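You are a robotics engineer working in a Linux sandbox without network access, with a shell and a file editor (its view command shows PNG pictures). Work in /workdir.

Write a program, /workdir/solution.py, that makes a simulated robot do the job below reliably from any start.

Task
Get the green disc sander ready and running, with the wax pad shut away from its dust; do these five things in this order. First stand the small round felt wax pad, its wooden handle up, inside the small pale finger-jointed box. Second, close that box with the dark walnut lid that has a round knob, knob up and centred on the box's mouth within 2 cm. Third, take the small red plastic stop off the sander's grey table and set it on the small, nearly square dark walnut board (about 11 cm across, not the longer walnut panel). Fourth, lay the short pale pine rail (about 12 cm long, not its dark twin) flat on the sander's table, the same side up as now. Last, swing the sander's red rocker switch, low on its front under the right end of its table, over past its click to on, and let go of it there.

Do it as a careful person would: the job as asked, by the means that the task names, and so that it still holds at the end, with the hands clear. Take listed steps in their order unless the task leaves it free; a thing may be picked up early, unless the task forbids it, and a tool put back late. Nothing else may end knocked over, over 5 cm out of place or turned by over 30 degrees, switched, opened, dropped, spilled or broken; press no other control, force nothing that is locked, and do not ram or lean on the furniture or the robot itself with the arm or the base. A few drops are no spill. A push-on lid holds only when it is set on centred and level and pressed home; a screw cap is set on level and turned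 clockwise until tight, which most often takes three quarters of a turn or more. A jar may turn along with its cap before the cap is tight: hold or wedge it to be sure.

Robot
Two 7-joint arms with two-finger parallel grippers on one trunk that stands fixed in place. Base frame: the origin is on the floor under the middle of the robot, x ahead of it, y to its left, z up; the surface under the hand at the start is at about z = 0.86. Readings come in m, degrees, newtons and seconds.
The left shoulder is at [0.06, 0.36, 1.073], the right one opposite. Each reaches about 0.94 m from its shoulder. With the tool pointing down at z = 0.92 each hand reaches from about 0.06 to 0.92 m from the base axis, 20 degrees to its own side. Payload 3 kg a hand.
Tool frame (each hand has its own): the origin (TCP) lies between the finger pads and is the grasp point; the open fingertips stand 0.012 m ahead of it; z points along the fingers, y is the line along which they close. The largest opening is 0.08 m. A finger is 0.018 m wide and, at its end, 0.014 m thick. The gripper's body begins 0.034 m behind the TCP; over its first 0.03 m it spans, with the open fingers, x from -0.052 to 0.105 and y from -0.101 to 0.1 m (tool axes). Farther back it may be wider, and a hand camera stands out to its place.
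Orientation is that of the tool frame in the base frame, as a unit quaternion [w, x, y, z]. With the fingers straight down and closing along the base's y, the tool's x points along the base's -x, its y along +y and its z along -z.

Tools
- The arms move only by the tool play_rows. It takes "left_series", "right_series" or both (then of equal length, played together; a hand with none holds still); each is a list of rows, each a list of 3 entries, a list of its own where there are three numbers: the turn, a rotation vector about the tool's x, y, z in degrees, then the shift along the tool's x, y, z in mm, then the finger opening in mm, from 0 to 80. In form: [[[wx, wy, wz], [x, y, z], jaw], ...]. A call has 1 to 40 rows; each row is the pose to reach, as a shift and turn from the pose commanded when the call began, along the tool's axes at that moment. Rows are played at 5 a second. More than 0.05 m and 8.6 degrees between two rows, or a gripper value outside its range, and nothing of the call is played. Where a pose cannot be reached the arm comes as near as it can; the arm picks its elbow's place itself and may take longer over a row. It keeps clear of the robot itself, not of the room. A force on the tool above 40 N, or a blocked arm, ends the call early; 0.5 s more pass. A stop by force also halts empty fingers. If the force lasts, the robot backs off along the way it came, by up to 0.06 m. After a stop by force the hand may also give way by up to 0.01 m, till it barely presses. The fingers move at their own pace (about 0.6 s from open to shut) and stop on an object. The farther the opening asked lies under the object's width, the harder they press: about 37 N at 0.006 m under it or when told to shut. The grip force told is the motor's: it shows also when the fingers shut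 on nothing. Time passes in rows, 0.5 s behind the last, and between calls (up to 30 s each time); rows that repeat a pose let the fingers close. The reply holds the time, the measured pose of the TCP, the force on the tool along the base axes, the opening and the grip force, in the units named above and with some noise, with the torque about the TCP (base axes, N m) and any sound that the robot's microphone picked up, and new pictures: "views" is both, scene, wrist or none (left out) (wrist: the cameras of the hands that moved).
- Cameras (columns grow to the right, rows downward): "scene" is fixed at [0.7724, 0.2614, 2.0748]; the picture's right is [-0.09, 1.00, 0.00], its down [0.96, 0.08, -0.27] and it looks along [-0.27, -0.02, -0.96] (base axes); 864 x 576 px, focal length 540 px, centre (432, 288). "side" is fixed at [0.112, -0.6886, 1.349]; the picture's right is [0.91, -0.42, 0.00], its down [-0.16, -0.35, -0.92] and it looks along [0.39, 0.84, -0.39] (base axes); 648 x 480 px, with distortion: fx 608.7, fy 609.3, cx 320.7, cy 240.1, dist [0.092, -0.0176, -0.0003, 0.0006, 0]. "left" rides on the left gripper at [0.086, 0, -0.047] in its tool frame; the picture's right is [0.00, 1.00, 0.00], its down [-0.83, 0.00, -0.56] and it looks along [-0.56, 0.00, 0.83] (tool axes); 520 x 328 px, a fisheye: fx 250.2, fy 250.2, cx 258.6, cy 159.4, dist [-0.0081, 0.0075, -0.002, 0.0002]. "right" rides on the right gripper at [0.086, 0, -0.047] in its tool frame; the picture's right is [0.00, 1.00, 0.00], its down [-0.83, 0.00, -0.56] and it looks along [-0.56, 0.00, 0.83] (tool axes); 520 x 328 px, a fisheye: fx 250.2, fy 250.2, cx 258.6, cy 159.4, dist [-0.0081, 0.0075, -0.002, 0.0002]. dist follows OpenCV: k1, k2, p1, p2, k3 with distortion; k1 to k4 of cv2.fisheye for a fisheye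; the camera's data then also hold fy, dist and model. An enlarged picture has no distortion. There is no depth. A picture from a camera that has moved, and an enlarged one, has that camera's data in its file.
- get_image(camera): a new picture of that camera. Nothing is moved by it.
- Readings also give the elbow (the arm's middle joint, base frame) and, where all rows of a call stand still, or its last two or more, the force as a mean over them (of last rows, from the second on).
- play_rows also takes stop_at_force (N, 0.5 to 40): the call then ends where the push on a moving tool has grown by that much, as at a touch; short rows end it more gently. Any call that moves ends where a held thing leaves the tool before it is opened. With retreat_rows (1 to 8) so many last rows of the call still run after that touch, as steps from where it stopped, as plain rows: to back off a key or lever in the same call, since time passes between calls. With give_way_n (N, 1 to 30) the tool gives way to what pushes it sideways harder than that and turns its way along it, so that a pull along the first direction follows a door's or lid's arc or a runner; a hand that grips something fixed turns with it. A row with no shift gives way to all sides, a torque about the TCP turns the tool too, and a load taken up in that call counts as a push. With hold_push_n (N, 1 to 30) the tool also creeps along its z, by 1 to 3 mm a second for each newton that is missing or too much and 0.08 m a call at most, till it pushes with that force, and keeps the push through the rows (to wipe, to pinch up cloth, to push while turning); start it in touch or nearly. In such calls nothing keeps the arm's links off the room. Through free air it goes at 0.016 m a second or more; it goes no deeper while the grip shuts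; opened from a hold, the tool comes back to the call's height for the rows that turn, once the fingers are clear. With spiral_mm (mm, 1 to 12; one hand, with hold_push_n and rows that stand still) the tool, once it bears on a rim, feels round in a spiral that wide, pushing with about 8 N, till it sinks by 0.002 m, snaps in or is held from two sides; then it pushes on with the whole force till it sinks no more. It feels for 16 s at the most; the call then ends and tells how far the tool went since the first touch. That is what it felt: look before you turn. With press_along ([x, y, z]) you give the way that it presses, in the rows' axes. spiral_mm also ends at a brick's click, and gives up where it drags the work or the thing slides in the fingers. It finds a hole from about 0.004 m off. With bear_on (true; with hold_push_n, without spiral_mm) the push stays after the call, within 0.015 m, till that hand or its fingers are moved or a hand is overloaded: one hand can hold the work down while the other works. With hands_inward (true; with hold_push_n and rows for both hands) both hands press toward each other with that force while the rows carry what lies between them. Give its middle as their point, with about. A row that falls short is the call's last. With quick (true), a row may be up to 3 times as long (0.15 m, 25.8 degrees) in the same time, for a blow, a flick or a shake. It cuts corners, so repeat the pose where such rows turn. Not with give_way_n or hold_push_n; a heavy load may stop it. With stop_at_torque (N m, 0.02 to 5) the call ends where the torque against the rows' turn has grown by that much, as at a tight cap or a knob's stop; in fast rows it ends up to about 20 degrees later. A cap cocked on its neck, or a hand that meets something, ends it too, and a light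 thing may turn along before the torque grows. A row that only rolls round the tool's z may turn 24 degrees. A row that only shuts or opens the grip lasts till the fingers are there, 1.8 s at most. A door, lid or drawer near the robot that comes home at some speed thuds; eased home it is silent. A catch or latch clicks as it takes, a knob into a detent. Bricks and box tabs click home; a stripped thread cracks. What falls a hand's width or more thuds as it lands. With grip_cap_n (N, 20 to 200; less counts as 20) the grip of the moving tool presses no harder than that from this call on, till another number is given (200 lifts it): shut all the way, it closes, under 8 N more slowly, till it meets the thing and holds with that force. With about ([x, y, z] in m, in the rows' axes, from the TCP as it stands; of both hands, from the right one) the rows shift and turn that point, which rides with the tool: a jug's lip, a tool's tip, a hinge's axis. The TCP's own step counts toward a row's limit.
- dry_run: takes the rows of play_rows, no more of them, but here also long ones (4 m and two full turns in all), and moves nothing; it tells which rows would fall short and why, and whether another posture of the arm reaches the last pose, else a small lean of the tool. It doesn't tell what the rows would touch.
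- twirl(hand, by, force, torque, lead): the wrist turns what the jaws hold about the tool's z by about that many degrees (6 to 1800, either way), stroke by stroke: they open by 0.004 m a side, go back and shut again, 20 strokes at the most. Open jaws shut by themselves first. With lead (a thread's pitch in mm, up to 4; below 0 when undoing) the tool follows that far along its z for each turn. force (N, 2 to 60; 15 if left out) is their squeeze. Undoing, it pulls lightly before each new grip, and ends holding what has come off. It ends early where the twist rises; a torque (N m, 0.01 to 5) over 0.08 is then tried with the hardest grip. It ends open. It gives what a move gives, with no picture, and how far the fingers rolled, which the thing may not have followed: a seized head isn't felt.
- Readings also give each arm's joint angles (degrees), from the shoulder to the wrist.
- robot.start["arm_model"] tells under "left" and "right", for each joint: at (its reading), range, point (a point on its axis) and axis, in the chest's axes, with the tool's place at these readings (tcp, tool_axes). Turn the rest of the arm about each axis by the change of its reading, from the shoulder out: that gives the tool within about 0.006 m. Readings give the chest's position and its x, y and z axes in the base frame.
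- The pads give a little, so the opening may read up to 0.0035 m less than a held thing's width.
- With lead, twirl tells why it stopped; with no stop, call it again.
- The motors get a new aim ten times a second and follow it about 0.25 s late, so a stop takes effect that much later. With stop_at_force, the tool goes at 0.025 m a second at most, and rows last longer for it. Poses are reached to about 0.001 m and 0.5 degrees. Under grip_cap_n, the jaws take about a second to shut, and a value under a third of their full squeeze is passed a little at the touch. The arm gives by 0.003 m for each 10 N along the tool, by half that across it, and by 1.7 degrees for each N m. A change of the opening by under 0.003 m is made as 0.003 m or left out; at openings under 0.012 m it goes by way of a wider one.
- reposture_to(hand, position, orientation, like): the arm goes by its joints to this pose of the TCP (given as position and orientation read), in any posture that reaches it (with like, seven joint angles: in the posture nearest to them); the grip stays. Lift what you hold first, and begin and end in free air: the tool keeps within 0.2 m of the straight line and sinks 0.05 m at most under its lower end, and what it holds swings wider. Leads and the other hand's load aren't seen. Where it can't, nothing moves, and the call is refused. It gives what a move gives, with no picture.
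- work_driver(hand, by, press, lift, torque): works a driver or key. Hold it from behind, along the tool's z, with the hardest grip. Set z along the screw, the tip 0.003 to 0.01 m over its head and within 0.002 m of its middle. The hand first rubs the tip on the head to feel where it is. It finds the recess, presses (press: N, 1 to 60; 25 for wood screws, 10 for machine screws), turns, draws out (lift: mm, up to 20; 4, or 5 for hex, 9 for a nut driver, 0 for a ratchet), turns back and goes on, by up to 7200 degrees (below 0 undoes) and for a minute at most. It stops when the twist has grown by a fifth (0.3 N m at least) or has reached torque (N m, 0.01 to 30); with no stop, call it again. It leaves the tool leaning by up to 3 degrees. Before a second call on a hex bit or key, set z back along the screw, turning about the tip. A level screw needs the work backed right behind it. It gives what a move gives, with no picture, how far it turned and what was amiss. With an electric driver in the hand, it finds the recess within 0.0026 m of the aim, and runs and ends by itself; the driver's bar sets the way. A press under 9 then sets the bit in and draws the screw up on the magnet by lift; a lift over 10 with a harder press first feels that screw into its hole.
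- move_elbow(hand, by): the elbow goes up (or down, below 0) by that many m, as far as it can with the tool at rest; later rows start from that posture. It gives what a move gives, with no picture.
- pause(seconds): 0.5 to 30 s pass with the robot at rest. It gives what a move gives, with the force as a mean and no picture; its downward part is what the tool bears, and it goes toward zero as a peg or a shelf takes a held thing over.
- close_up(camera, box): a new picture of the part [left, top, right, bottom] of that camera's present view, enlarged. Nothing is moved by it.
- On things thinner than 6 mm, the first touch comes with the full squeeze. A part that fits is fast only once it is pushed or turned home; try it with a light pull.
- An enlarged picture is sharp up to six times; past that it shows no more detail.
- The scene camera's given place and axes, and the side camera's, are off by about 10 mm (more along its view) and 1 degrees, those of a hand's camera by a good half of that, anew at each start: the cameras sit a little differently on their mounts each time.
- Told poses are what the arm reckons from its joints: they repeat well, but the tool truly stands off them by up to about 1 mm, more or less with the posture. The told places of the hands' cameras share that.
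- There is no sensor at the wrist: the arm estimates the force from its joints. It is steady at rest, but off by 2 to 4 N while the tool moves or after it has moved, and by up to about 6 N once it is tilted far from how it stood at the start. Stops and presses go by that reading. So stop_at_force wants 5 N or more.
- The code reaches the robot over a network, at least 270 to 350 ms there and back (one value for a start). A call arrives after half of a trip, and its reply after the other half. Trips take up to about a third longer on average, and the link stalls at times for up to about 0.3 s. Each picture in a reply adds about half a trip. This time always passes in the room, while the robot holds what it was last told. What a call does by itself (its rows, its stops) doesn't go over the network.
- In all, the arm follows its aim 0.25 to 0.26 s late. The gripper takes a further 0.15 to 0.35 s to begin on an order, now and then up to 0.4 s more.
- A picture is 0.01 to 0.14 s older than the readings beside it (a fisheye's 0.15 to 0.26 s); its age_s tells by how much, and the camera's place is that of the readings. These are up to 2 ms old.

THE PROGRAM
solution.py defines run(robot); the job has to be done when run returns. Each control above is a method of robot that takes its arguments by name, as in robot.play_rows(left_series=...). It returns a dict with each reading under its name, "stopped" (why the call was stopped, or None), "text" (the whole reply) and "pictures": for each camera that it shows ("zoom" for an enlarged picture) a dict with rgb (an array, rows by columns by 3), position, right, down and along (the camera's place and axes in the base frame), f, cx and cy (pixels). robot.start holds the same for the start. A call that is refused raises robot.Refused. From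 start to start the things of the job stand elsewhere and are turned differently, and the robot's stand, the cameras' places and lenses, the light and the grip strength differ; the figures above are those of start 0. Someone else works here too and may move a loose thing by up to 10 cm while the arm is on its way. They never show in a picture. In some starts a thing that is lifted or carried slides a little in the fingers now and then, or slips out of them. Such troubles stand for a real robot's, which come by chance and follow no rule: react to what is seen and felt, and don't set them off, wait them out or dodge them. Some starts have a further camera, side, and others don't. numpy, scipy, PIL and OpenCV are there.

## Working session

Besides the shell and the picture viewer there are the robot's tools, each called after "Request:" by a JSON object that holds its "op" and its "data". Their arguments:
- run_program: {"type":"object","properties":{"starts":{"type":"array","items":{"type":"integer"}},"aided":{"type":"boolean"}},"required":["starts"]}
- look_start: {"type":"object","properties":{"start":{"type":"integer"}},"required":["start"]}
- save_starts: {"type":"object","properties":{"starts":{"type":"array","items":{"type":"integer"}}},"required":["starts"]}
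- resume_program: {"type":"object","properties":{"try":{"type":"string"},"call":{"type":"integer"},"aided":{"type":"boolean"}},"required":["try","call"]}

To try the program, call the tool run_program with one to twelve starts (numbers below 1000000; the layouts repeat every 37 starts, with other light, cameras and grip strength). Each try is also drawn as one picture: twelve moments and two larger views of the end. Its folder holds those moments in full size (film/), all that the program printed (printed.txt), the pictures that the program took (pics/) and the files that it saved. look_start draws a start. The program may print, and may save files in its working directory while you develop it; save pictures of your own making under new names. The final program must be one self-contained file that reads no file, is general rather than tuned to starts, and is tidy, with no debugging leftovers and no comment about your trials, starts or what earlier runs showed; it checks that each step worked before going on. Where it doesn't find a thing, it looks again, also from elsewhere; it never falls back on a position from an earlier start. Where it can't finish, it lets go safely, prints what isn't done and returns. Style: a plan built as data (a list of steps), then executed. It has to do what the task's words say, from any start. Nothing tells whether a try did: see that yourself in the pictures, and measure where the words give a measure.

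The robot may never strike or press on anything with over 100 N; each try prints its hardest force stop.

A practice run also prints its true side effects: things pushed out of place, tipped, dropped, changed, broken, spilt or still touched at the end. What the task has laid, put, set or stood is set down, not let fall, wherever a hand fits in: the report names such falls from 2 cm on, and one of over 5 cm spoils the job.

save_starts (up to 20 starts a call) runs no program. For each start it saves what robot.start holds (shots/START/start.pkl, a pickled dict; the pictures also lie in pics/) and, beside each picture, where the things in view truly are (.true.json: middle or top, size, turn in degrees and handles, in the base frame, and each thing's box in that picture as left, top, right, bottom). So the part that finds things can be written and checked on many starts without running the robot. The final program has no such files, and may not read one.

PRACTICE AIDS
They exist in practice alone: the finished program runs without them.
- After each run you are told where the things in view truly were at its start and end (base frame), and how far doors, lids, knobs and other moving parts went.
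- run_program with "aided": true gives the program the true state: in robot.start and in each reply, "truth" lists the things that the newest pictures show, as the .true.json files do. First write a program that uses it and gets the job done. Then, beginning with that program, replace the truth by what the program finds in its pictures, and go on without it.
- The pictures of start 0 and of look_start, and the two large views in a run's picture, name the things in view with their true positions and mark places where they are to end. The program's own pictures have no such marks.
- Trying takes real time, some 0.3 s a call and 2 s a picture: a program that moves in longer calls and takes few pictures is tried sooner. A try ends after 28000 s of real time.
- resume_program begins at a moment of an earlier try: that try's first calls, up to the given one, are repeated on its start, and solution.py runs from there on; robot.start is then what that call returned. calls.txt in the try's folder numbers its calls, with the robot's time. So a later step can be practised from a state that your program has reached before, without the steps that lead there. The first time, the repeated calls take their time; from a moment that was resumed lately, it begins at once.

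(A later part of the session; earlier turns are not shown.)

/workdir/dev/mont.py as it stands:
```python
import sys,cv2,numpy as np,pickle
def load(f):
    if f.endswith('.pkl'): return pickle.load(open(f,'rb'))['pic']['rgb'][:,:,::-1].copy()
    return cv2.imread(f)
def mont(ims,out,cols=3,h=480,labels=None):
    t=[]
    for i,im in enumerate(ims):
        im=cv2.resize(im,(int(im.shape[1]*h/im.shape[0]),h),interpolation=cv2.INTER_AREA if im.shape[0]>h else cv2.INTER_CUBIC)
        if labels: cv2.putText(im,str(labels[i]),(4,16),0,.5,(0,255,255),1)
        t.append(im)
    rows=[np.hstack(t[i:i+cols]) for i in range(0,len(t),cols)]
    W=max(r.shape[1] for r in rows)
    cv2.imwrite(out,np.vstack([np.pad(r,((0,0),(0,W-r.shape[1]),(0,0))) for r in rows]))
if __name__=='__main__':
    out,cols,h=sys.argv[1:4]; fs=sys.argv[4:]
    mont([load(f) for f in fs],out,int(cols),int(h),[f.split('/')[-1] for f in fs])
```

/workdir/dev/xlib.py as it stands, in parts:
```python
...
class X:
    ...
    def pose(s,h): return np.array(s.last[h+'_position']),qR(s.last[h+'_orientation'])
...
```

Request:
{"op": "run_program", "data": {"starts": [3,4,14,21,25,29], "aided": true}}

```text
start 3: the program ran to its end; ended at 35 s after 20 calls; force stops 0; side effects: none; picture: runs/006_start3/film.png
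truly, at the start (base frame, m): felt wax pad middle [0.801, -0.052, 0.885], turned 109.0 degrees; finger-jointed box top [0.7, -0.09, 0.865], turned -90.0 degrees; walnut box lid middle [0.288, -0.12, 0.877], turned -90.0 degrees; box mouth top [0.7, -0.09, 0.916], turned -90.0 degrees; red rail stop middle [0.715, 0.171, 0.985], turned -121.0 degrees; walnut blank middle [0.881, 0.386, 0.868], turned 146.0 degrees; pegged pine rail middle [0.682, 0.329, 0.871], turned -4.0 degrees; sander table top [0.746, 0.14, 0.97], turned -90.0 degrees; sander switch middle [0.793, 0.019, 0.908], turned to -11.0 degrees (shut -11.0, open 11.0); carver power button middle [0.555, -0.228, 0.911], slid to -0.0 (shut 0.0, open 0.002); head down button middle [0.532, -0.272, 0.911], slid to -0.0 (shut 0.0, open 0.002); head up button middle [0.575, -0.272, 0.911], slid to -0.0 (shut 0.0, open 0.002); pegged walnut rail middle [0.602, 0.215, 0.871], turned 7.0 degrees; carriage back button middle [0.532, -0.313, 0.911], slid to -0.0 (shut 0.0, open 0.002); carriage forward button middle [0.575, -0.313, 0.911], slid to -0.0 (shut 0.0, open 0.002); oil dish middle [0.56, 0.43, 0.875], turned -82.0 degrees
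truly, at the end (base frame, m): felt wax pad middle [0.801, -0.052, 0.885], turned 109.0 degrees; finger-jointed box top [0.7, -0.09, 0.865], turned -90.0 degrees; walnut box lid middle [0.288, -0.12, 0.877], turned -90.0 degrees; box mouth top [0.7, -0.09, 0.916], turned -90.0 degrees; red rail stop middle [0.715, 0.171, 0.985], turned -121.0 degrees; walnut blank middle [0.881, 0.386, 0.868], turned 146.0 degrees; pegged pine rail middle [0.682, 0.329, 0.871], turned -4.0 degrees; sander table top [0.746, 0.14, 0.97], turned -90.0 degrees; sander switch middle [0.793, 0.019, 0.908], turned to -11.0 degrees (shut -11.0, open 11.0); sanding block middle [0.575, 0.535, 0.875], turned -19.0 degrees; gantry return button middle [0.532, -0.354, 0.911], slid to -0.0 (shut 0.0, open 0.002)
truly, parts that move: sander switch turns from -11 (shut) to 11 (open) degrees: -11 at the start, -11 to -11 on the way, -11 at the end; carver power button slides from 0 (shut) to 2 (open) mm: -0 at the start, -0 to -0 on the way, -0 at the end; head down button slides from 0 (shut) to 2 (open) mm: -0 at the start, -0 to -0 on the way, -0 at the end; head up button slides from 0 (shut) to 2 (open) mm: -0 at the start, -0 to -0 on the way, -0 at the end; carriage back button slides from 0 (shut) to 2 (open) mm: -0 at the start, -0 to -0 on the way, -0 at the end; carriage forward button slides from 0 (shut) to 2 (open) mm: -0 at the start, -0 to -0 on the way, -0 at the end; gantry return button slides from 0 (shut) to 2 (open) mm: -0 at the start, -0 to -0 on the way, -0 at the end; gantry away button slides from 0 (shut) to 2 (open) mm: -0 at the start, -0 to -0 on the way, -0 at the end

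start 4: the program ran to its end; ended at 36 s after 20 calls; force stops 0; side effects: none; picture: runs/006_start4/film.png
truly, at the start (base frame, m): felt wax pad middle [0.449, -0.142, 0.885], turned -3.0 degrees; finger-jointed box top [0.75, -0.24, 0.865], turned -90.0 degrees; walnut box lid middle [0.358, -0.316, 0.877], turned -90.0 degrees; box mouth top [0.75, -0.24, 0.916], turned -90.0 degrees; red rail stop middle [0.779, 0.073, 0.985], turned -177.0 degrees; walnut blank middle [0.928, 0.215, 0.868], turned 2.0 degrees; pegged pine rail middle [0.706, 0.175, 0.871], turned -157.0 degrees; sander table top [0.796, -0.01, 0.97], turned -90.0 degrees; sander switch middle [0.843, -0.131, 0.908], turned to -11.0 degrees (shut -11.0, open 11.0); carver power button middle [0.605, -0.378, 0.911], slid to -0.0 (shut 0.0, open 0.002); head down button middle [0.582, -0.422, 0.911], slid to -0.0 (shut 0.0, open 0.002); head up button middle [0.625, -0.422, 0.911], slid to -0.0 (shut 0.0, open 0.002); carriage back button middle [0.582, -0.463, 0.911], slid to -0.0 (shut 0.0, open 0.002); carriage forward button middle [0.625, -0.463, 0.911], slid to -0.0 (shut 0.0, open 0.002); finger-jointed box middle [0.75, -0.24, 0.89], turned -90.0 degrees; gantry return button middle [0.582, -0.504, 0.911], slid to -0.0 (shut 0.0, open 0.002)
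truly, at the end (base frame, m): felt wax pad middle [0.449, -0.142, 0.885], turned -3.0 degrees; finger-jointed box top [0.75, -0.24, 0.865], turned -90.0 degrees; walnut box lid middle [0.358, -0.316, 0.877], turned -90.0 degrees; box mouth top [0.75, -0.24, 0.916], turned -90.0 degrees; red rail stop middle [0.779, 0.073, 0.985], turned -177.0 degrees; walnut blank middle [0.928, 0.215, 0.868], turned 2.0 degrees; pegged pine rail middle [0.706, 0.175, 0.871], turned -157.0 degrees; sander table top [0.796, -0.01, 0.97], turned -90.0 degrees; sander switch middle [0.843, -0.131, 0.908], turned to -11.0 degrees (shut -11.0, open 11.0); gantry return button middle [0.582, -0.504, 0.911], slid to -0.0 (shut 0.0, open 0.002); carriage back button middle [0.582, -0.463, 0.911], slid to -0.0 (shut 0.0, open 0.002); gantry away button middle [0.625, -0.504, 0.911], slid to -0.0 (shut 0.0, open 0.002); head down button middle [0.582, -0.422, 0.911], slid to -0.0 (shut 0.0, open 0.002); carriage forward button middle [0.625, -0.463, 0.911], slid to -0.0 (shut 0.0, open 0.002); head up button middle [0.625, -0.422, 0.911], slid to -0.0 (shut 0.0, open 0.002)
truly, parts that move: sander switch turns from -11 (shut) to 11 (open) degrees: -11 at the start, -11 to -11 on the way, -11 at the end; carver power button slides from 0 (shut) to 2 (open) mm: -0 at the start, -0 to -0 on the way, -0 at the end; head down button slides from 0 (shut) to 2 (open) mm: -0 at the start, -0 to -0 on the way, -0 at the end; head up button slides from 0 (shut) to 2 (open) mm: -0 at the start, -0 to -0 on the way, -0 at the end; carriage back button slides from 0 (shut) to 2 (open) mm: -0 at the start, -0 to -0 on the way, -0 at the end; carriage forward button slides from 0 (shut) to 2 (open)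 mm: -0 at the start, -0 to -0 on the way, -0 at the end; gantry return button slides from 0 (shut) to 2 (open) mm: -0 at the start, -0 to -0 on the way, -0 at the end; gantry away button slides from 0 (shut) to 2 (open) mm: -0 at the start, -0 to -0 on the way, -0 at the end

start 14: the program ran to its end; ended at 32 s after 20 calls; force stops 0; side effects: none; picture: runs/006_start14/film.png
truly, at the start (base frame, m): felt wax pad middle [0.727, 0.014, 0.885], turned 39.0 degrees; finger-jointed box top [0.75, -0.14, 0.865], turned -90.0 degrees; walnut box lid middle [0.4, -0.195, 0.877], turned -90.0 degrees; box mouth top [0.75, -0.14, 0.916], turned -90.0 degrees; red rail stop middle [0.81, 0.12, 0.985], turned -145.0 degrees; walnut blank middle [0.861, 0.312, 0.868], turned -105.0 degrees; pegged pine rail middle [0.678, 0.296, 0.871], turned -180.0 degrees; sander table top [0.796, 0.09, 0.97], turned -90.0 degrees; sander switch middle [0.843, -0.031, 0.908], turned to -11.0 degrees (shut -11.0, open 11.0); carver power button middle [0.605, -0.278, 0.911], slid to -0.0 (shut 0.0, open 0.002); head up button middle [0.625, -0.322, 0.911], slid to -0.0 (shut 0.0, open 0.002); head down button middle [0.582, -0.322, 0.911], slid to -0.0 (shut 0.0, open 0.002); carriage forward button middle [0.625, -0.363, 0.911], slid to -0.0 (shut 0.0, open 0.002); carriage back button middle [0.582, -0.363, 0.911], slid to -0.0 (shut 0.0, open 0.002); gantry away button middle [0.625, -0.404, 0.911], slid to -0.0 (shut 0.0, open 0.002); gantry return button middle [0.582, -0.404, 0.911], slid to -0.0 (shut 0.0, open 0.002)
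truly, at the end (base frame, m): felt wax pad middle [0.727, 0.014, 0.885], turned 39.0 degrees; finger-jointed box top [0.75, -0.14, 0.865], turned -90.0 degrees; walnut box lid middle [0.4, -0.195, 0.877], turned -90.0 degrees; box mouth top [0.75, -0.14, 0.916], turned -90.0 degrees; red rail stop middle [0.81, 0.12, 0.985], turned -145.0 degrees; walnut blank middle [0.861, 0.312, 0.868], turned -105.0 degrees; pegged pine rail middle [0.678, 0.296, 0.871], turned -180.0 degrees; sander table top [0.796, 0.09, 0.97], turned -90.0 degrees; sander switch middle [0.843, -0.031, 0.908], turned to -11.0 degrees (shut -11.0, open 11.0); gantry return button middle [0.582, -0.404, 0.911], slid to -0.0 (shut 0.0, open 0.002)
truly, parts that move: sander switch turns from -11 (shut) to 11 (open) degrees: -11 at the start, -11 to -11 on the way, -11 at the end; carver power button slides from 0 (shut) to 2 (open) mm: -0 at the start, -0 to -0 on the way, -0 at the end; head up button slides from 0 (shut) to 2 (open) mm: -0 at the start, -0 to -0 on the way, -0 at the end; head down button slides from 0 (shut) to 2 (open) mm: -0 at the start, -0 to -0 on the way, -0 at the end; carriage forward button slides from 0 (shut) to 2 (open) mm: -0 at the start, -0 to -0 on the way, -0 at the end; carriage back button slides from 0 (shut) to 2 (open) mm: -0 at the start, -0 to -0 on the way, -0 at the end; gantry away button slides from 0 (shut) to 2 (open) mm: -0 at the start, -0 to -0 on the way, -0 at the end; gantry return button slides from 0 (shut) to 2 (open) mm: -0 at the start, -0 to -0 on the way, -0 at the end

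start 21: the program ran to its end; ended at 31 s after 20 calls; force stops 0; side effects: none; picture: runs/006_start21/film.png
truly, at the start (base frame, m): felt wax pad middle [0.436, 0.007, 0.885], turned -179.0 degrees; finger-jointed box top [0.8, -0.09, 0.865], turned -90.0 degrees; walnut box lid middle [0.359, -0.256, 0.877], turned -90.0 degrees; box mouth top [0.8, -0.09, 0.916], turned -90.0 degrees; red rail stop middle [0.878, 0.105, 0.985], turned -60.0 degrees; walnut blank middle [0.961, 0.385, 0.868], turned 18.0 degrees; pegged pine rail middle [0.82, 0.316, 0.871], turned -10.0 degrees; sander table top [0.846, 0.14, 0.97], turned -90.0 degrees; sander switch middle [0.893, 0.019, 0.908], turned to -11.0 degrees (shut -11.0, open 11.0); carver power button middle [0.655, -0.228, 0.911], slid to -0.0 (shut 0.0, open 0.002); head down button middle [0.632, -0.272, 0.911], slid to -0.0 (shut 0.0, open 0.002); head up button middle [0.675, -0.272, 0.911], slid to -0.0 (shut 0.0, open 0.002); carriage back button middle [0.632, -0.313, 0.911], slid to -0.0 (shut 0.0, open 0.002); carriage forward button middle [0.675, -0.313, 0.911], slid to -0.0 (shut 0.0, open 0.002); gantry return button middle [0.632, -0.354, 0.911], slid to -0.0 (shut 0.0, open 0.002); gantry away button middle [0.675, -0.354, 0.911], slid to -0.0 (shut 0.0, open 0.002)
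truly, at the end (base frame, m): felt wax pad middle [0.436, 0.007, 0.885], turned -179.0 degrees; finger-jointed box top [0.8, -0.09, 0.865], turned -90.0 degrees; walnut box lid middle [0.359, -0.256, 0.877], turned -90.0 degrees; box mouth top [0.8, -0.09, 0.916], turned -90.0 degrees; red rail stop middle [0.878, 0.105, 0.985], turned -60.0 degrees; walnut blank middle [0.961, 0.385, 0.868], turned 18.0 degrees; pegged pine rail middle [0.82, 0.316, 0.871], turned -10.0 degrees; sander table top [0.846, 0.14, 0.97], turned -90.0 degrees; sander switch middle [0.893, 0.019, 0.908], turned to -11.0 degrees (shut -11.0, open 11.0)
truly, parts that move: sander switch turns from -11 (shut) to 11 (open) degrees: -11 at the start, -11 to -11 on the way, -11 at the end; carver power button slides from 0 (shut) to 2 (open) mm: -0 at the start, -0 to -0 on the way, -0 at the end; head down button slides from 0 (shut) to 2 (open) mm: -0 at the start, -0 to -0 on the way, -0 at the end; head up button slides from 0 (shut) to 2 (open) mm: -0 at the start, -0 to -0 on the way, -0 at the end; carriage back button slides from 0 (shut) to 2 (open) mm: -0 at the start, -0 to -0 on the way, -0 at the end; carriage forward button slides from 0 (shut) to 2 (open) mm: -0 at the start, -0 to -0 on the way, -0 at the end; gantry return button slides from 0 (shut) to 2 (open) mm: -0 at the start, -0 to -0 on the way, -0 at the end; gantry away button slides from 0 (shut) to 2 (open) mm: -0 at the start, -0 to -0 on the way, -0 at the end

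start 25: the program ran to its end; ended at 29 s after 20 calls; force stops 0; side effects: none; picture: runs/006_start25/film.png
truly, at the start (base frame, m): felt wax pad middle [0.502, 0.116, 0.885], turned 139.0 degrees; finger-jointed box top [0.7, 0.16, 0.865], turned -90.0 degrees; walnut box lid middle [0.33, 0.05, 0.877], turned -90.0 degrees; box mouth top [0.7, 0.16, 0.916], turned -90.0 degrees; red rail stop middle [0.769, 0.462, 0.985], turned -15.0 degrees; walnut blank middle [0.873, 0.658, 0.868], turned -3.0 degrees; pegged pine rail middle [0.442, 0.548, 0.871], turned -97.0 degrees; sander table top [0.746, 0.39, 0.97], turned -90.0 degrees; sander switch middle [0.793, 0.269, 0.908], turned to -11.0 degrees (shut -11.0, open 11.0); head down button middle [0.532, -0.022, 0.911], slid to -0.0 (shut 0.0, open 0.002); carver power button middle [0.555, 0.022, 0.911], slid to -0.0 (shut 0.0, open 0.002); carriage back button middle [0.532, -0.063, 0.911], slid to -0.0 (shut 0.0, open 0.002); head up button middle [0.575, -0.022, 0.911], slid to -0.0 (shut 0.0, open 0.002); carriage forward button middle [0.575, -0.063, 0.911], slid to -0.0 (shut 0.0, open 0.002); gantry return button middle [0.532, -0.104, 0.911], slid to -0.0 (shut 0.0, open 0.002); gantry away button middle [0.575, -0.104, 0.911], slid to -0.0 (shut 0.0, open 0.002)
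truly, at the end (base frame, m): felt wax pad middle [0.502, 0.116, 0.885], turned 139.0 degrees; finger-jointed box top [0.7, 0.16, 0.865], turned -90.0 degrees; walnut box lid middle [0.33, 0.05, 0.877], turned -90.0 degrees; box mouth top [0.7, 0.16, 0.916], turned -90.0 degrees; red rail stop middle [0.769, 0.462, 0.985], turned -15.0 degrees; walnut blank middle [0.873, 0.658, 0.868], turned -3.0 degrees; pegged pine rail middle [0.442, 0.548, 0.871], turned -97.0 degrees; sander table top [0.746, 0.39, 0.97], turned -90.0 degrees; sander switch middle [0.793, 0.269, 0.908], turned to -11.0 degrees (shut -11.0, open 11.0); oil dish middle [0.56, 0.68, 0.875], turned -82.0 degrees
truly, parts that move: sander switch turns from -11 (shut) to 11 (open) degrees: -11 at the start, -11 to -11 on the way, -11 at the end; head down button slides from 0 (shut) to 2 (open) mm: -0 at the start, -0 to -0 on the way, -0 at the end; carver power button slides from 0 (shut) to 2 (open) mm: -0 at the start, -0 to -0 on the way, -0 at the end; carriage back button slides from 0 (shut) to 2 (open) mm: -0 at the start, -0 to -0 on the way, -0 at the end; head up button slides from 0 (shut) to 2 (open) mm: -0 at the start, -0 to -0 on the way, -0 at the end; carriage forward button slides from 0 (shut) to 2 (open) mm: -0 at the start, -0 to -0 on the way, -0 at the end; gantry return button slides from 0 (shut) to 2 (open) mm: -0 at the start, -0 to -0 on the way, -0 at the end; gantry away button slides from 0 (shut) to 2 (open) mm: -0 at the start, -0 to -0 on the way, -0 at the end
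short right [0.4, np.float64(0.23), 1.28] 0.04645498641572188 None
short right [0.55, np.float64(0.09000000000000001), 1.28] 0.11245370683209353 None
short right [0.6, np.float64(0.27), 1.28] 0.20042893947525503 None

start 29: the program ran to its end; ended at 29 s after 20 calls; force stops 0; side effects: none; picture: runs/006_start29/film.png
truly, at the start (base frame, m): felt wax pad middle [0.684, 0.205, 0.885], turned -83.0 degrees; finger-jointed box top [0.7, 0.06, 0.865], turned -90.0 degrees; walnut box lid middle [0.304, 0.001, 0.877], turned -90.0 degrees; box mouth top [0.7, 0.06, 0.916], turned -90.0 degrees; red rail stop middle [0.747, 0.377, 0.985], turned 5.0 degrees; walnut blank middle [0.821, 0.528, 0.868], turned 77.0 degrees; pegged pine rail middle [0.472, 0.439, 0.871], turned 4.0 degrees; sander table top [0.746, 0.29, 0.97], turned -90.0 degrees; sander switch middle [0.793, 0.169, 0.908], turned to -11.0 degrees (shut -11.0, open 11.0); carver power button middle [0.555, -0.078, 0.911], slid to -0.0 (shut 0.0, open 0.002); head up button middle [0.575, -0.122, 0.911], slid to -0.0 (shut 0.0, open 0.002); head down button middle [0.532, -0.122, 0.911], slid to -0.0 (shut 0.0, open 0.002); carriage forward button middle [0.575, -0.163, 0.911], slid to -0.0 (shut 0.0, open 0.002); carriage back button middle [0.532, -0.163, 0.911], slid to -0.0 (shut 0.0, open 0.002); gantry away button middle [0.575, -0.204, 0.911], slid to -0.0 (shut 0.0, open 0.002); gantry return button middle [0.532, -0.204, 0.911], slid to -0.0 (shut 0.0, open 0.002)
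truly, at the end (base frame, m): felt wax pad middle [0.684, 0.205, 0.885], turned -83.0 degrees; finger-jointed box top [0.7, 0.06, 0.865], turned -90.0 degrees; walnut box lid middle [0.304, 0.001, 0.877], turned -90.0 degrees; box mouth top [0.7, 0.06, 0.916], turned -90.0 degrees; red rail stop middle [0.747, 0.377, 0.985], turned 5.0 degrees; walnut blank middle [0.821, 0.528, 0.868], turned 77.0 degrees; pegged pine rail middle [0.472, 0.439, 0.871], turned 4.0 degrees; sander table top [0.746, 0.29, 0.97], turned -90.0 degrees; sander switch middle [0.793, 0.169, 0.908], turned to -11.0 degrees (shut -11.0, open 11.0); oil dish middle [0.56, 0.58, 0.875], turned -82.0 degrees; sanding block middle [0.575, 0.685, 0.875], turned -19.0 degrees
truly, parts that move: sander switch turns from -11 (shut) to 11 (open) degrees: -11 at the start, -11 to -11 on the way, -11 at the end; carver power button slides from 0 (shut) to 2 (open) mm: -0 at the start, -0 to -0 on the way, -0 at the end; head up button slides from 0 (shut) to 2 (open) mm: -0 at the start, -0 to -0 on the way, -0 at the end; head down button slides from 0 (shut) to 2 (open) mm: -0 at the start, -0 to -0 on the way, -0 at the end; carriage forward button slides from 0 (shut) to 2 (open) mm: -0 at the start, -0 to -0 on the way, -0 at the end; carriage back button slides from 0 (shut) to 2 (open) mm: -0 at the start, -0 to -0 on the way, -0 at the end; gantry away button slides from 0 (shut) to 2 (open) mm: -0 at the start, -0 to -0 on the way, -0 at the end; gantry return button slides from 0 (shut) to 2 (open) mm: -0 at the start, -0 to -0 on the way, -0 at the end
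short right [0.6, np.float64(0.16999999999999998), 1.28] 0.1278250845051103 None
```

```bash
ls /workdir/runs
```

```text
003_start0
004_start0
005_start0
006_start14
006_start21
006_start25
006_start29
006_start3
006_start4
```

```bash
cd /workdir; mkdir -p src; cat > src/a_head.py <<'E'
import itertools
from dataclasses import dataclass, field, replace

import cv2
import numpy as np
from scipy import ndimage
from scipy.optimize import least_squares
from scipy.spatial.transform import Rotation

BENCH = 0.86
UP = np.array([0.0, 0.0, 1.0])
TOOL_DOWN = np.diag([-1.0, 1.0, -1.0])


def turn(axis, degrees):
    return Rotation.from_euler(axis, degrees, degrees=True).as_matrix()


def wrap(degrees, period=360):
    return (degrees + period / 2) % period - period / 2

E
cat > src/b_cam.py <<'E'

# ---------------------------------------------------------------- cameras

class View:
    """A picture with its camera's model; `mount` corrects the camera's told pose."""

    def __init__(self, camera, picture, mount=None):
        self.camera, self.rgb = camera, np.asarray(picture["rgb"], np.uint8)
        self.told_at = np.array(picture["position"], float)
        axes = np.array([picture["right"], picture["down"], picture["along"]], float).T
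        self.told_axes = Rotation.from_matrix(axes).as_matrix()
        self.focal = np.array([picture["f"], picture.get("fy", picture["f"])])
        self.middle = np.array([picture["cx"], picture["cy"]]) - PIXEL_CENTRE
        self.fisheye = picture["dist"] if picture.get("model") == "fisheye" else None
        self.remount(np.zeros(6) if mount is None else mount)

    def remount(self, mount):
        self.at = self.told_at + self.told_axes @ mount[:3]
        self.axes = self.told_axes @ Rotation.from_rotvec(mount[3:]).as_matrix()

    def bend(self, angle):
        return angle * (1 + sum(k * angle ** (2 * i + 2) for i, k in enumerate(self.fisheye)))

    def project(self, points):
        local = (np.asarray(points) - self.at) @ self.axes
        if self.fisheye is None:
            scale = 1 / np.maximum(local[..., 2], 1e-6)
        else:
            radius = np.hypot(local[..., 0], local[..., 1]) + 1e-12
            scale = self.bend(np.arctan2(radius, local[..., 2])) / radius
        return local[..., :2] * scale[..., None] * self.focal + self.middle

    def rays(self, pixels):
        flat = (np.asarray(pixels, float) - self.middle) / self.focal
        if self.fisheye is not None:
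            radius = np.linalg.norm(flat, axis=-1, keepdims=True) + 1e-12
            angle = radius
            for _ in range(3):
                angle = angle + radius - self.bend(angle)
            flat = flat / radius * np.tan(angle)
        return np.concatenate([flat, np.ones_like(flat[..., :1])], -1) @ self.axes.T

    def on_plane(self, pixels, z):
        rays = self.rays(pixels)
        return self.at + rays * ((z - self.at[2]) / rays[..., 2])[..., None]

    def sample(self, image, points):
        """The image's values at a 2-D array of points, and which of them are in view."""
        pixels = self.project(points).astype(np.float32)
        values = cv2.remap(image, pixels, None, cv2.INTER_LINEAR, borderMode=cv2.BORDER_REPLICATE)
        return values, cv2.remap(self.usable, pixels, None, cv2.INTER_NEAREST) > 0

    @property
    def usable(self):
        return np.ones(self.rgb.shape[:2], np.uint8)

PIXEL_CENTRE = 0.5
E
cat > dev/t1.py <<'E'
import sys,pickle,glob; sys.path.insert(0,'/workdir/dev')
from mont import mont
exec(open('/workdir/src/a_head.py').read()+open('/workdir/src/b_cam.py').read())
d=pickle.load(open('/workdir/runs/006_start3/survey.pkl','rb'))
V=[View(c,p) for c,p in d['views']]
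mont([v.rgb[:,:,::-1].copy() for v in V],'/workdir/pics/a.png',3,400)
E
python3 dev/t1.py
```

```text
(no output)
```

View /workdir/pics/a.png

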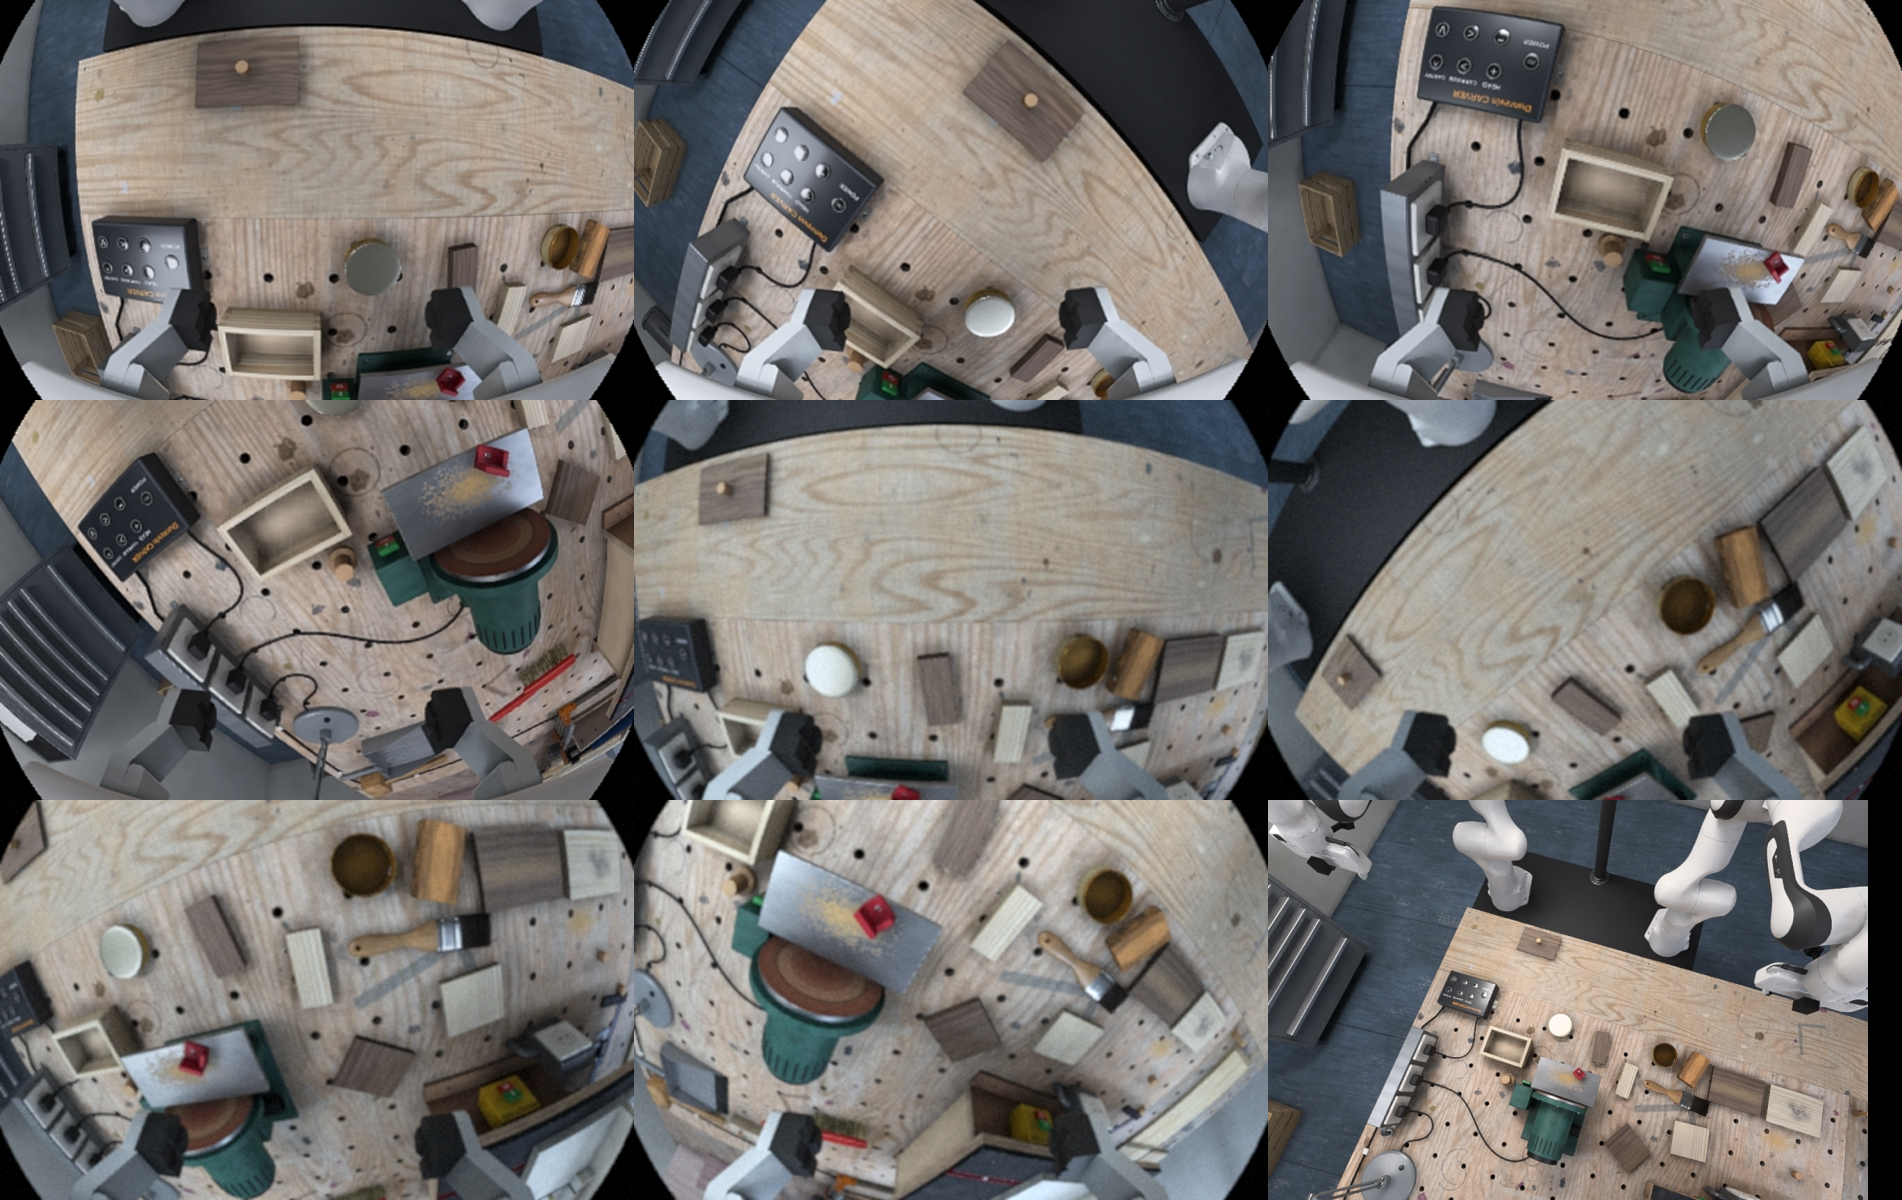

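```bash
cd /workdir; cat > src/b_cam.py <<'E'

# ---------------------------------------------------------------- the hand's shape

def block(x, y, z):
    """The eight corners of an axis-aligned block."""
    return np.array(list(itertools.product(x, y, z)), float).reshape(2, 2, 2, 3)


def taper(x0, y0, z0, x1, y1, z1):
    """The eight corners of a block whose cross-section changes along z."""
    return np.concatenate([block(x0, y0, (z0, z0))[:, :, :1], block(x1, y1, (z1, z1))[:, :, :1]], 2)


def skin(corners, step=0.006):
    """Points that cover the faces of an eight-cornered solid."""
    grid, outer = corners, False
    for axis in range(3):
        count = int(np.ceil(np.linalg.norm(np.diff(corners, axis=axis), axis=-1).max() / step)) + 1
        share = np.linspace(0, 1, max(count, 2)).reshape([-1 if a == axis else 1 for a in range(4)])
        grid = np.take(grid, [0], axis) * (1 - share) + np.take(grid, [1], axis) * share
        outer = outer | (share == 0) | (share == 1)
    return grid[outer[..., 0]]


def finger_parts(opening):
    parts = []
    for side in (-1, 1):
        tip, root = side * (opening / 2 + np.array([[0, 0.014], [0.012, 0.026]]))
        parts += [block((-0.009, 0.009), tip, (-0.008, 0.012)),
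                  taper((-0.009, 0.009), tip, -0.008, (-0.0105, 0.0105), root, -0.022),
                  block((-0.0105, 0.0105), root, (-0.034, -0.022))]
    return parts


PALM_PARTS = [
    taper((-0.019, 0.019), (-0.093, 0.093), -0.034, (-0.022, 0.022), (-0.102, 0.102), -0.044),
    taper((-0.022, 0.022), (-0.102, 0.102), -0.044, (-0.031, 0.031), (-0.104, 0.104), -0.104),
    block((-0.053, -0.028), (-0.017, 0.017), (-0.085, -0.042)),
    block((-0.014, 0.014), (-0.014, 0.014), (-0.014, 0.014)) @ turn("y", 34) + (0.091, 0, -0.061),
    block((-0.03, 0.03), (-0.006, 0.006), (-0.006, 0.006)) @ turn("y", 28) + (0.055, 0, -0.082),
    block((-0.04, 0.04), (-0.095, 0.095), (-0.15, -0.104)),
]


# ---------------------------------------------------------------- cameras

class View:
    """A picture with its camera's model. `mount` corrects the camera's told pose, and
    `hidden` lists point sets whose outlines cover the room (the camera's own hand)."""

    def __init__(self, camera, picture, mount=np.zeros(6), hidden=()):
        self.camera, self.rgb = camera, np.asarray(picture["rgb"], np.uint8)
        self.told_at = np.array(picture["position"], float)
        axes = np.array([picture["right"], picture["down"], picture["along"]], float).T
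        self.told_axes = Rotation.from_matrix(axes).as_matrix()
        self.focal = np.array([picture["f"], picture.get("fy", picture["f"])])
        self.middle = np.array([picture["cx"], picture["cy"]]) - 0.5
        self.fisheye = picture["dist"] if picture.get("model") == "fisheye" else None
        self.remount(mount)
        self.usable = self.clear_pixels(hidden)

    def remount(self, mount):
        self.at = self.told_at + self.told_axes @ mount[:3]
        self.axes = self.told_axes @ Rotation.from_rotvec(mount[3:]).as_matrix()

    def clear_pixels(self, hidden):
        usable = np.ones(self.rgb.shape[:2], np.uint8)
        if self.fisheye is not None:
            rows, columns = np.indices(usable.shape)
            usable[np.hypot(columns - self.middle[0], rows - self.middle[1]) > self.focal[0]] = 0
        for points in hidden:
            points = points[(points - self.at) @ self.axes[:, 2] > 0.02]
            if len(points) > 2:
                cv2.fillConvexPoly(usable, cv2.convexHull(self.project(points).astype(np.int32)), 0)
        return cv2.erode(usable, np.ones((3, 3)), borderValue=0, borderType=cv2.BORDER_CONSTANT)

    def bend(self, angle):
        return angle * (1 + sum(k * angle ** (2 * i + 2) for i, k in enumerate(self.fisheye)))

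    def project(self, points):
        local = (np.asarray(points) - self.at) @ self.axes
        if self.fisheye is None:
            scale = 1 / np.maximum(local[..., 2], 1e-4)
        else:
            radius = np.hypot(local[..., 0], local[..., 1]) + 1e-12
            scale = self.bend(np.arctan2(radius, local[..., 2])) / radius
        return local[..., :2] * scale[..., None] * self.focal + self.middle

    def rays(self, pixels):
        flat = (np.asarray(pixels, float) - self.middle) / self.focal
        if self.fisheye is not None:
            radius = np.linalg.norm(flat, axis=-1, keepdims=True) + 1e-12
            angle = radius
            for _ in range(3):
                angle = angle + radius - self.bend(angle)
            flat = flat / radius * np.tan(np.minimum(angle, 1.5))
        return np.concatenate([flat, np.ones_like(flat[..., :1])], -1) @ self.axes.T

    def on_plane(self, pixels, z):
        rays = self.rays(pixels)
        return self.at + rays * ((z - self.at[2]) / rays[..., 2])[..., None]

    def sample(self, image, points):
        """The image's values at a 2-D array of points, and which of the points are in view."""
        pixels = np.clip(self.project(points), -9, 9999).astype(np.float32)
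        values = cv2.remap(image, pixels, None, cv2.INTER_LINEAR, borderMode=cv2.BORDER_REPLICATE)
        return values, cv2.remap(self.usable, pixels, None, cv2.INTER_NEAREST) > 0

    def steep(self, points, degrees):
        """Which points are seen from within so many degrees of straight above."""
        ray = self.at - points
        return ray[..., 2] > np.cos(np.radians(degrees)) * np.linalg.norm(ray, axis=-1)


def hand_outline(position, axes, opening):
    """The parts of a hand that its own camera sees, a little swollen, in the base frame."""
    swell = block(*[(-0.005, 0.005)] * 3).reshape(-1, 1, 3)
    return [(skin(part, 0.02) + swell).reshape(-1, 3) @ axes.T + position
            for part in finger_parts(opening) + PALM_PARTS[:1]]


class Grid:
    """A level raster over the bench; rows run along x and columns along y."""

    def __init__(self, low, high, step):
        self.low, self.step = np.array(low[:2], float), step
        self.shape = tuple(np.ceil((np.array(high[:2]) - self.low) / step).astype(int) + 1)

    def place(self, cells, z):
        xy = self.low + np.asarray(cells) * self.step
        return np.concatenate([xy, np.full_like(xy[..., :1], z)], -1)

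    def points(self, z):
        return self.place(np.moveaxis(np.indices(self.shape), 0, -1), z)


def blur(image, sigma):
    return cv2.GaussianBlur(image, (0, 0), sigma)


def grain(view, points, fine=1.0, coarse=5.0):
    """The view's band-passed log brightness on a raster of points."""
    light, seen = view.sample(np.log(view.rgb.mean(2, dtype=np.float32) + 20), points)
    return blur(light, fine) - blur(light, coarse), seen


def bench_matches(views, grid, reach):
    """Spots of the bench found in two views: (view, pixels, other view, pixels) per pair."""
    points, half, matches = grid.points(BENCH), 12, []
    flats = []
    for view in views:
        image, seen = grain(view, points)
        flats.append((image, cv2.erode((seen & view.steep(points, 52)).astype(np.uint8),
                                       np.ones((2 * half + 1,) * 2))))
    for (a, (one, seen_a)), (b, (other, seen_b)) in itertools.combinations(enumerate(flats), 2):
        both = cv2.erode(seen_a & seen_b, np.ones((3, 3)))
        edge = half + reach
        both[:edge], both[-edge:], both[:, :edge], both[:, -edge:] = 0, 0, 0, 0
        corners = cv2.goodFeaturesToTrack(np.clip(one, -0.06, 0.06), 120, 0.02, 12, mask=both, blockSize=9)
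        here, there = [], []
        for column, row in (() if corners is None else corners[:, 0].astype(int)):
            fit = cv2.matchTemplate(other[row - edge:row + edge + 1, column - edge:column + edge + 1],
                                    one[row - half:row + half + 1, column - half:column + half + 1],
                                    cv2.TM_CCOEFF_NORMED)
            i, j = np.unravel_index(fit.argmax(), fit.shape)
            if fit[i, j] > 0.75 and 0 < i < 2 * reach and 0 < j < 2 * reach:
                here.append((row, column))
                there.append((row + i - reach + vertex(*fit[i - 1:i + 2, j]),
                              column + j - reach + vertex(*fit[i, j - 1:j + 2])))
        if here:
            matches.append((views[a], views[a].project(grid.place(here, BENCH)),
                            views[b], views[b].project(grid.place(there, BENCH))))
    return matches


def vertex(before, peak, after):
    """Where the parabola through three neighbouring samples peaks."""
    return 0.5 * (before - after) / np.minimum(before - 2 * peak + after, -1e-9)


def calibrate(views, grid):
    """The corrections of the cameras' mounts that make all views agree on the bench's grain."""
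    cameras = sorted({view.camera for view in views})
    spread = np.tile([0.006] * 3 + [0.012] * 3, len(cameras))

    def mounts(values):
        found = dict(zip(cameras, (values * spread).reshape(-1, 6)))
        for view in views:
            view.remount(found[view.camera])
        return found

    def misfit(values):
        mounts(values)
        gaps = np.concatenate([a.on_plane(p, BENCH) - b.on_plane(q, BENCH) for a, p, b, q in matches])
        return np.r_[gaps[:, :2].ravel() / scale, 0.3 * values]

    values = np.zeros(len(spread))
    for reach, scales in ((26, (0.01, 0.003)), (6, (0.0015,)), (3, (0.0007,))):
        mounts(values)
        matches = bench_matches(views, grid, reach)
        for scale in scales if matches else ():
            values = least_squares(misfit, values, loss="cauchy", max_nfev=25).x
    agreeing = int((np.abs(misfit(values)) < 2).sum() // 2) if matches else 0
    return mounts(values), agreeing

E
cat > dev/lib.py <<'E'
import sys,pickle,glob,time; sys.path.insert(0,'/workdir/dev')
from mont import mont
for _f in sorted(glob.glob('/workdir/src/[a-y]_*.py')): exec(compile(open(_f).read(),_f,'exec'))
CAM_AX=np.array([[0,1,0],[-.8267,0,-.5626],[-.5626,0,.8267]]).T
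def mkview(c,p,opening=.08,mount=np.zeros(6)):
    hid=()
    if c in('left','right'):
        A=np.array([p['right'],p['down'],p['along']]).T; R=A@CAM_AX.T
        hid=hand_outline(np.array(p['position'])-R@[.086,0,-.047],R,opening)
    return View(c,p,mount,hid)
E
cat > dev/t1.py <<'E'
exec(open('/workdir/dev/lib.py').read())
np.set_printoptions(precision=1,suppress=True,linewidth=200)
ims=[]
for f in sorted(glob.glob('/workdir/runs/006*/survey.pkl')):
    d=pickle.load(open(f,'rb')); T=d['truth']
    V=[mkview(c,p) for c,p in d['views']]
    S=np.array(T['sander table']['top']); g=Grid(S+[-.55,-.55,0],S+[.3,.5,0],.0018)
    t=time.time(); m,n=calibrate(V,g); print(f[-20:],n,round(time.time()-t,1),{k:np.r_[v[:3]*1000,np.degrees(v[3:])] for k,v in m.items()})
    pickle.dump(m,open(f.replace('survey','mount'),'wb'))
    for k,nm,z in((0,'walnut box lid',.894),(3,'felt wax pad',.91),(6,'walnut blank',.876),(8,'walnut box lid',.894),(8,'walnut blank',.876)):
        c=np.array(T[nm]['centre']);h=.08 if 'blank' in nm else .03
        gg=Grid(c-h,c+h,h/100); im,_=V[k].sample(V[k].rgb,gg.points(z)); im=im[:,:,::-1].copy(); cv2.drawMarker(im,(100,100),(255,0,0),0,200,1); ims.append(im)
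mont(ims,'/workdir/pics/a.png',10,190)
cv2.imwrite('/workdir/pics/b.png',V[0].rgb*(.5+.5*V[0].usable[...,None]))
E
python3 dev/t1.py
```

```text
6_start14/survey.pkl 2204 3.7 {'left': array([ 6.3,  0.8,  0.1,  0.4, -0.5,  0.2]), 'right': array([-3.7,  9.1,  3.8, -0.1, -0.7,  0. ]), 'scene': array([13. , -5. ,  0.9, -0.7,  0.3, -0.1])}
6_start21/survey.pkl 2222 3.7 {'left': array([-2.5,  0.4, 14.4,  0.4, -0.1, -0.7]), 'right': array([ 0.1,  2.9, 20.6,  0.4, -0.3, -0.1]), 'scene': array([ 2.1,  3. , -2.8, -2. , -0. , -0.6])}
6_start25/survey.pkl 2248 3.8 {'left': array([-2.1,  6. , -3.5, -0.3, -0. ,  0.3]), 'right': array([ 1.9, -4.3, -1.3,  0.2,  0.1,  0.3]), 'scene': array([ -1.4, -13.3,  29.9,   0.6,   0.3,   0.7])}
6_start29/survey.pkl 2102 3.8 {'left': array([ 2.2,  6.8, -5.5,  0. , -0.4, -0.2]), 'right': array([  5.8,  -0.3, -10.8,   0.3,   0. ,  -0.3]), 'scene': array([-3. ,  5.5, 18.5, -0.5,  0.2,  0.3])}
06_start3/survey.pkl 1984 3.8 {'left': array([ 4.9, -4.5,  6.1,  0.7,  0.8,  0.2]), 'right': array([-0.8, -0. , -5.6,  0.5, -0.3,  0.1]), 'scene': array([ 1.3, -0.4,  6.9, -0. , -0.8, -0.8])}
06_start4/survey.pkl 2174 3.5 {'left': array([ -4.4,  -3.9, -10.3,  -0. ,   0.5,  -0.1]), 'right': array([ 4.3,  0.8, 12.7, -0.2, -0.2, -0.2]), 'scene': array([ 2.2, -3.3, 12. , -0.3,  0.6,  0.3])}[ WARN:0@22.736] global loadsave.cpp:1063 imwrite_ Unsupported depth image for selected encoder is fallbacked to CV_8U.
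```

View /workdir/pics/a.png

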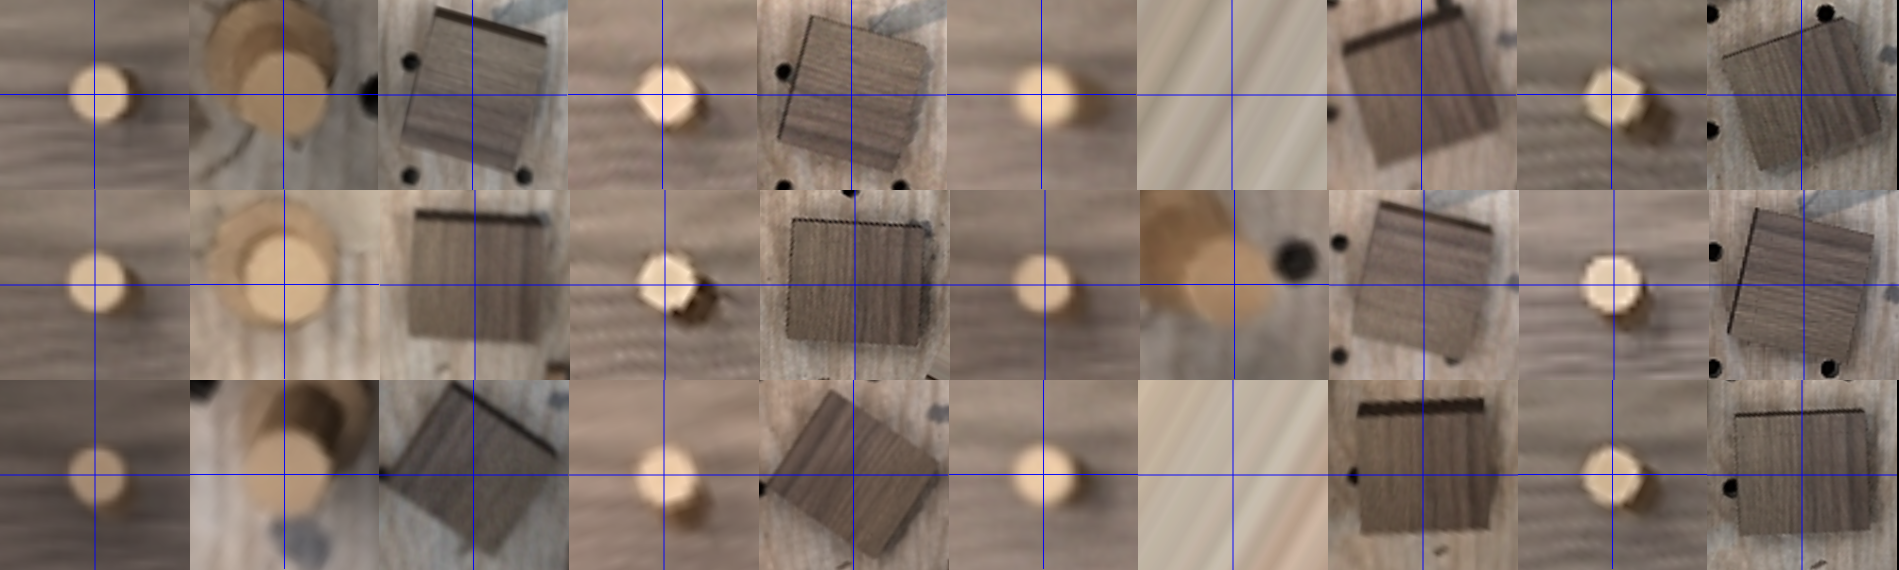

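View /workdir/pics/b.png

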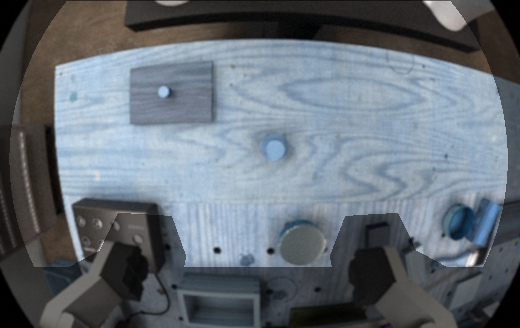

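```bash
cd /workdir; cat > dev/t2.py <<'E'
exec(open('/workdir/dev/lib.py').read())
def load(s):
    f=f'/workdir/runs/006_start{s}/survey.pkl'; d=pickle.load(open(f,'rb')); m=pickle.load(open(f.replace('survey','mount'),'rb'))
    return [mkview(c,p,mount=m[c]) for c,p in d['views']],d['truth']
def plane(v,O,A,B,ra,rb,step=.0004,tick=.01):
    a=np.arange(ra[0],ra[1],step);b=np.arange(rb[0],rb[1],step)
    P=O+a[:,None,None]*np.array(A,float)+b[None,:,None]*np.array(B,float)
    im,_=v.sample(v.rgb,P); im=(255*(im[:,:,::-1]/255.)**.75).astype(np.uint8).copy()
    for i in range(int(np.ceil(ra[0]/tick)),int(ra[1]/tick)+1):
        for j in range(int(np.ceil(rb[0]/tick)),int(rb[1]/tick)+1):
            u=(int(round((j*tick-rb[0])/step)),int(round((i*tick-ra[0])/step))); big=i%5==0 and j%5==0
            cv2.circle(im,u,2 if big else 1,(0,0,255) if big else (255,255,0),-1)
            if big: cv2.putText(im,'%d,%d'%(round(i*tick*1000),round(j*tick*1000)),(u[0]+3,u[1]-3),0,.4,(255,0,255),1)
    return im
if __name__=='__main__':
    V,T=load(14); S=np.array(T['sander table']['top']); X,Y,Z=np.eye(3)
    ims=[plane(V[3],S,X,Y,(-.11,.15),(-.17,.13)),plane(V[3],S+[0,0,-.05],X,Y,(-.11,.15),(-.33,-.08)),plane(V[8],S+[0,0,-.03],X,Y,(-.0,.26),(-.17,.13)),
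    plane(V[3],S+[.052,0,0],-Z,Y,(-.13,.13),(-.17,.13)),plane(V[8],S+[0,0,-.10],X,Y,(-.06,.26),(-.17,.13)),plane(V[8],S+[0,0,.015],X,Y,(-.0,.3),(-.17,.13))]
    mont(ims,'/workdir/pics/a.png',3,620)
E
python3 dev/t2.py
```

```text
(no output)
```

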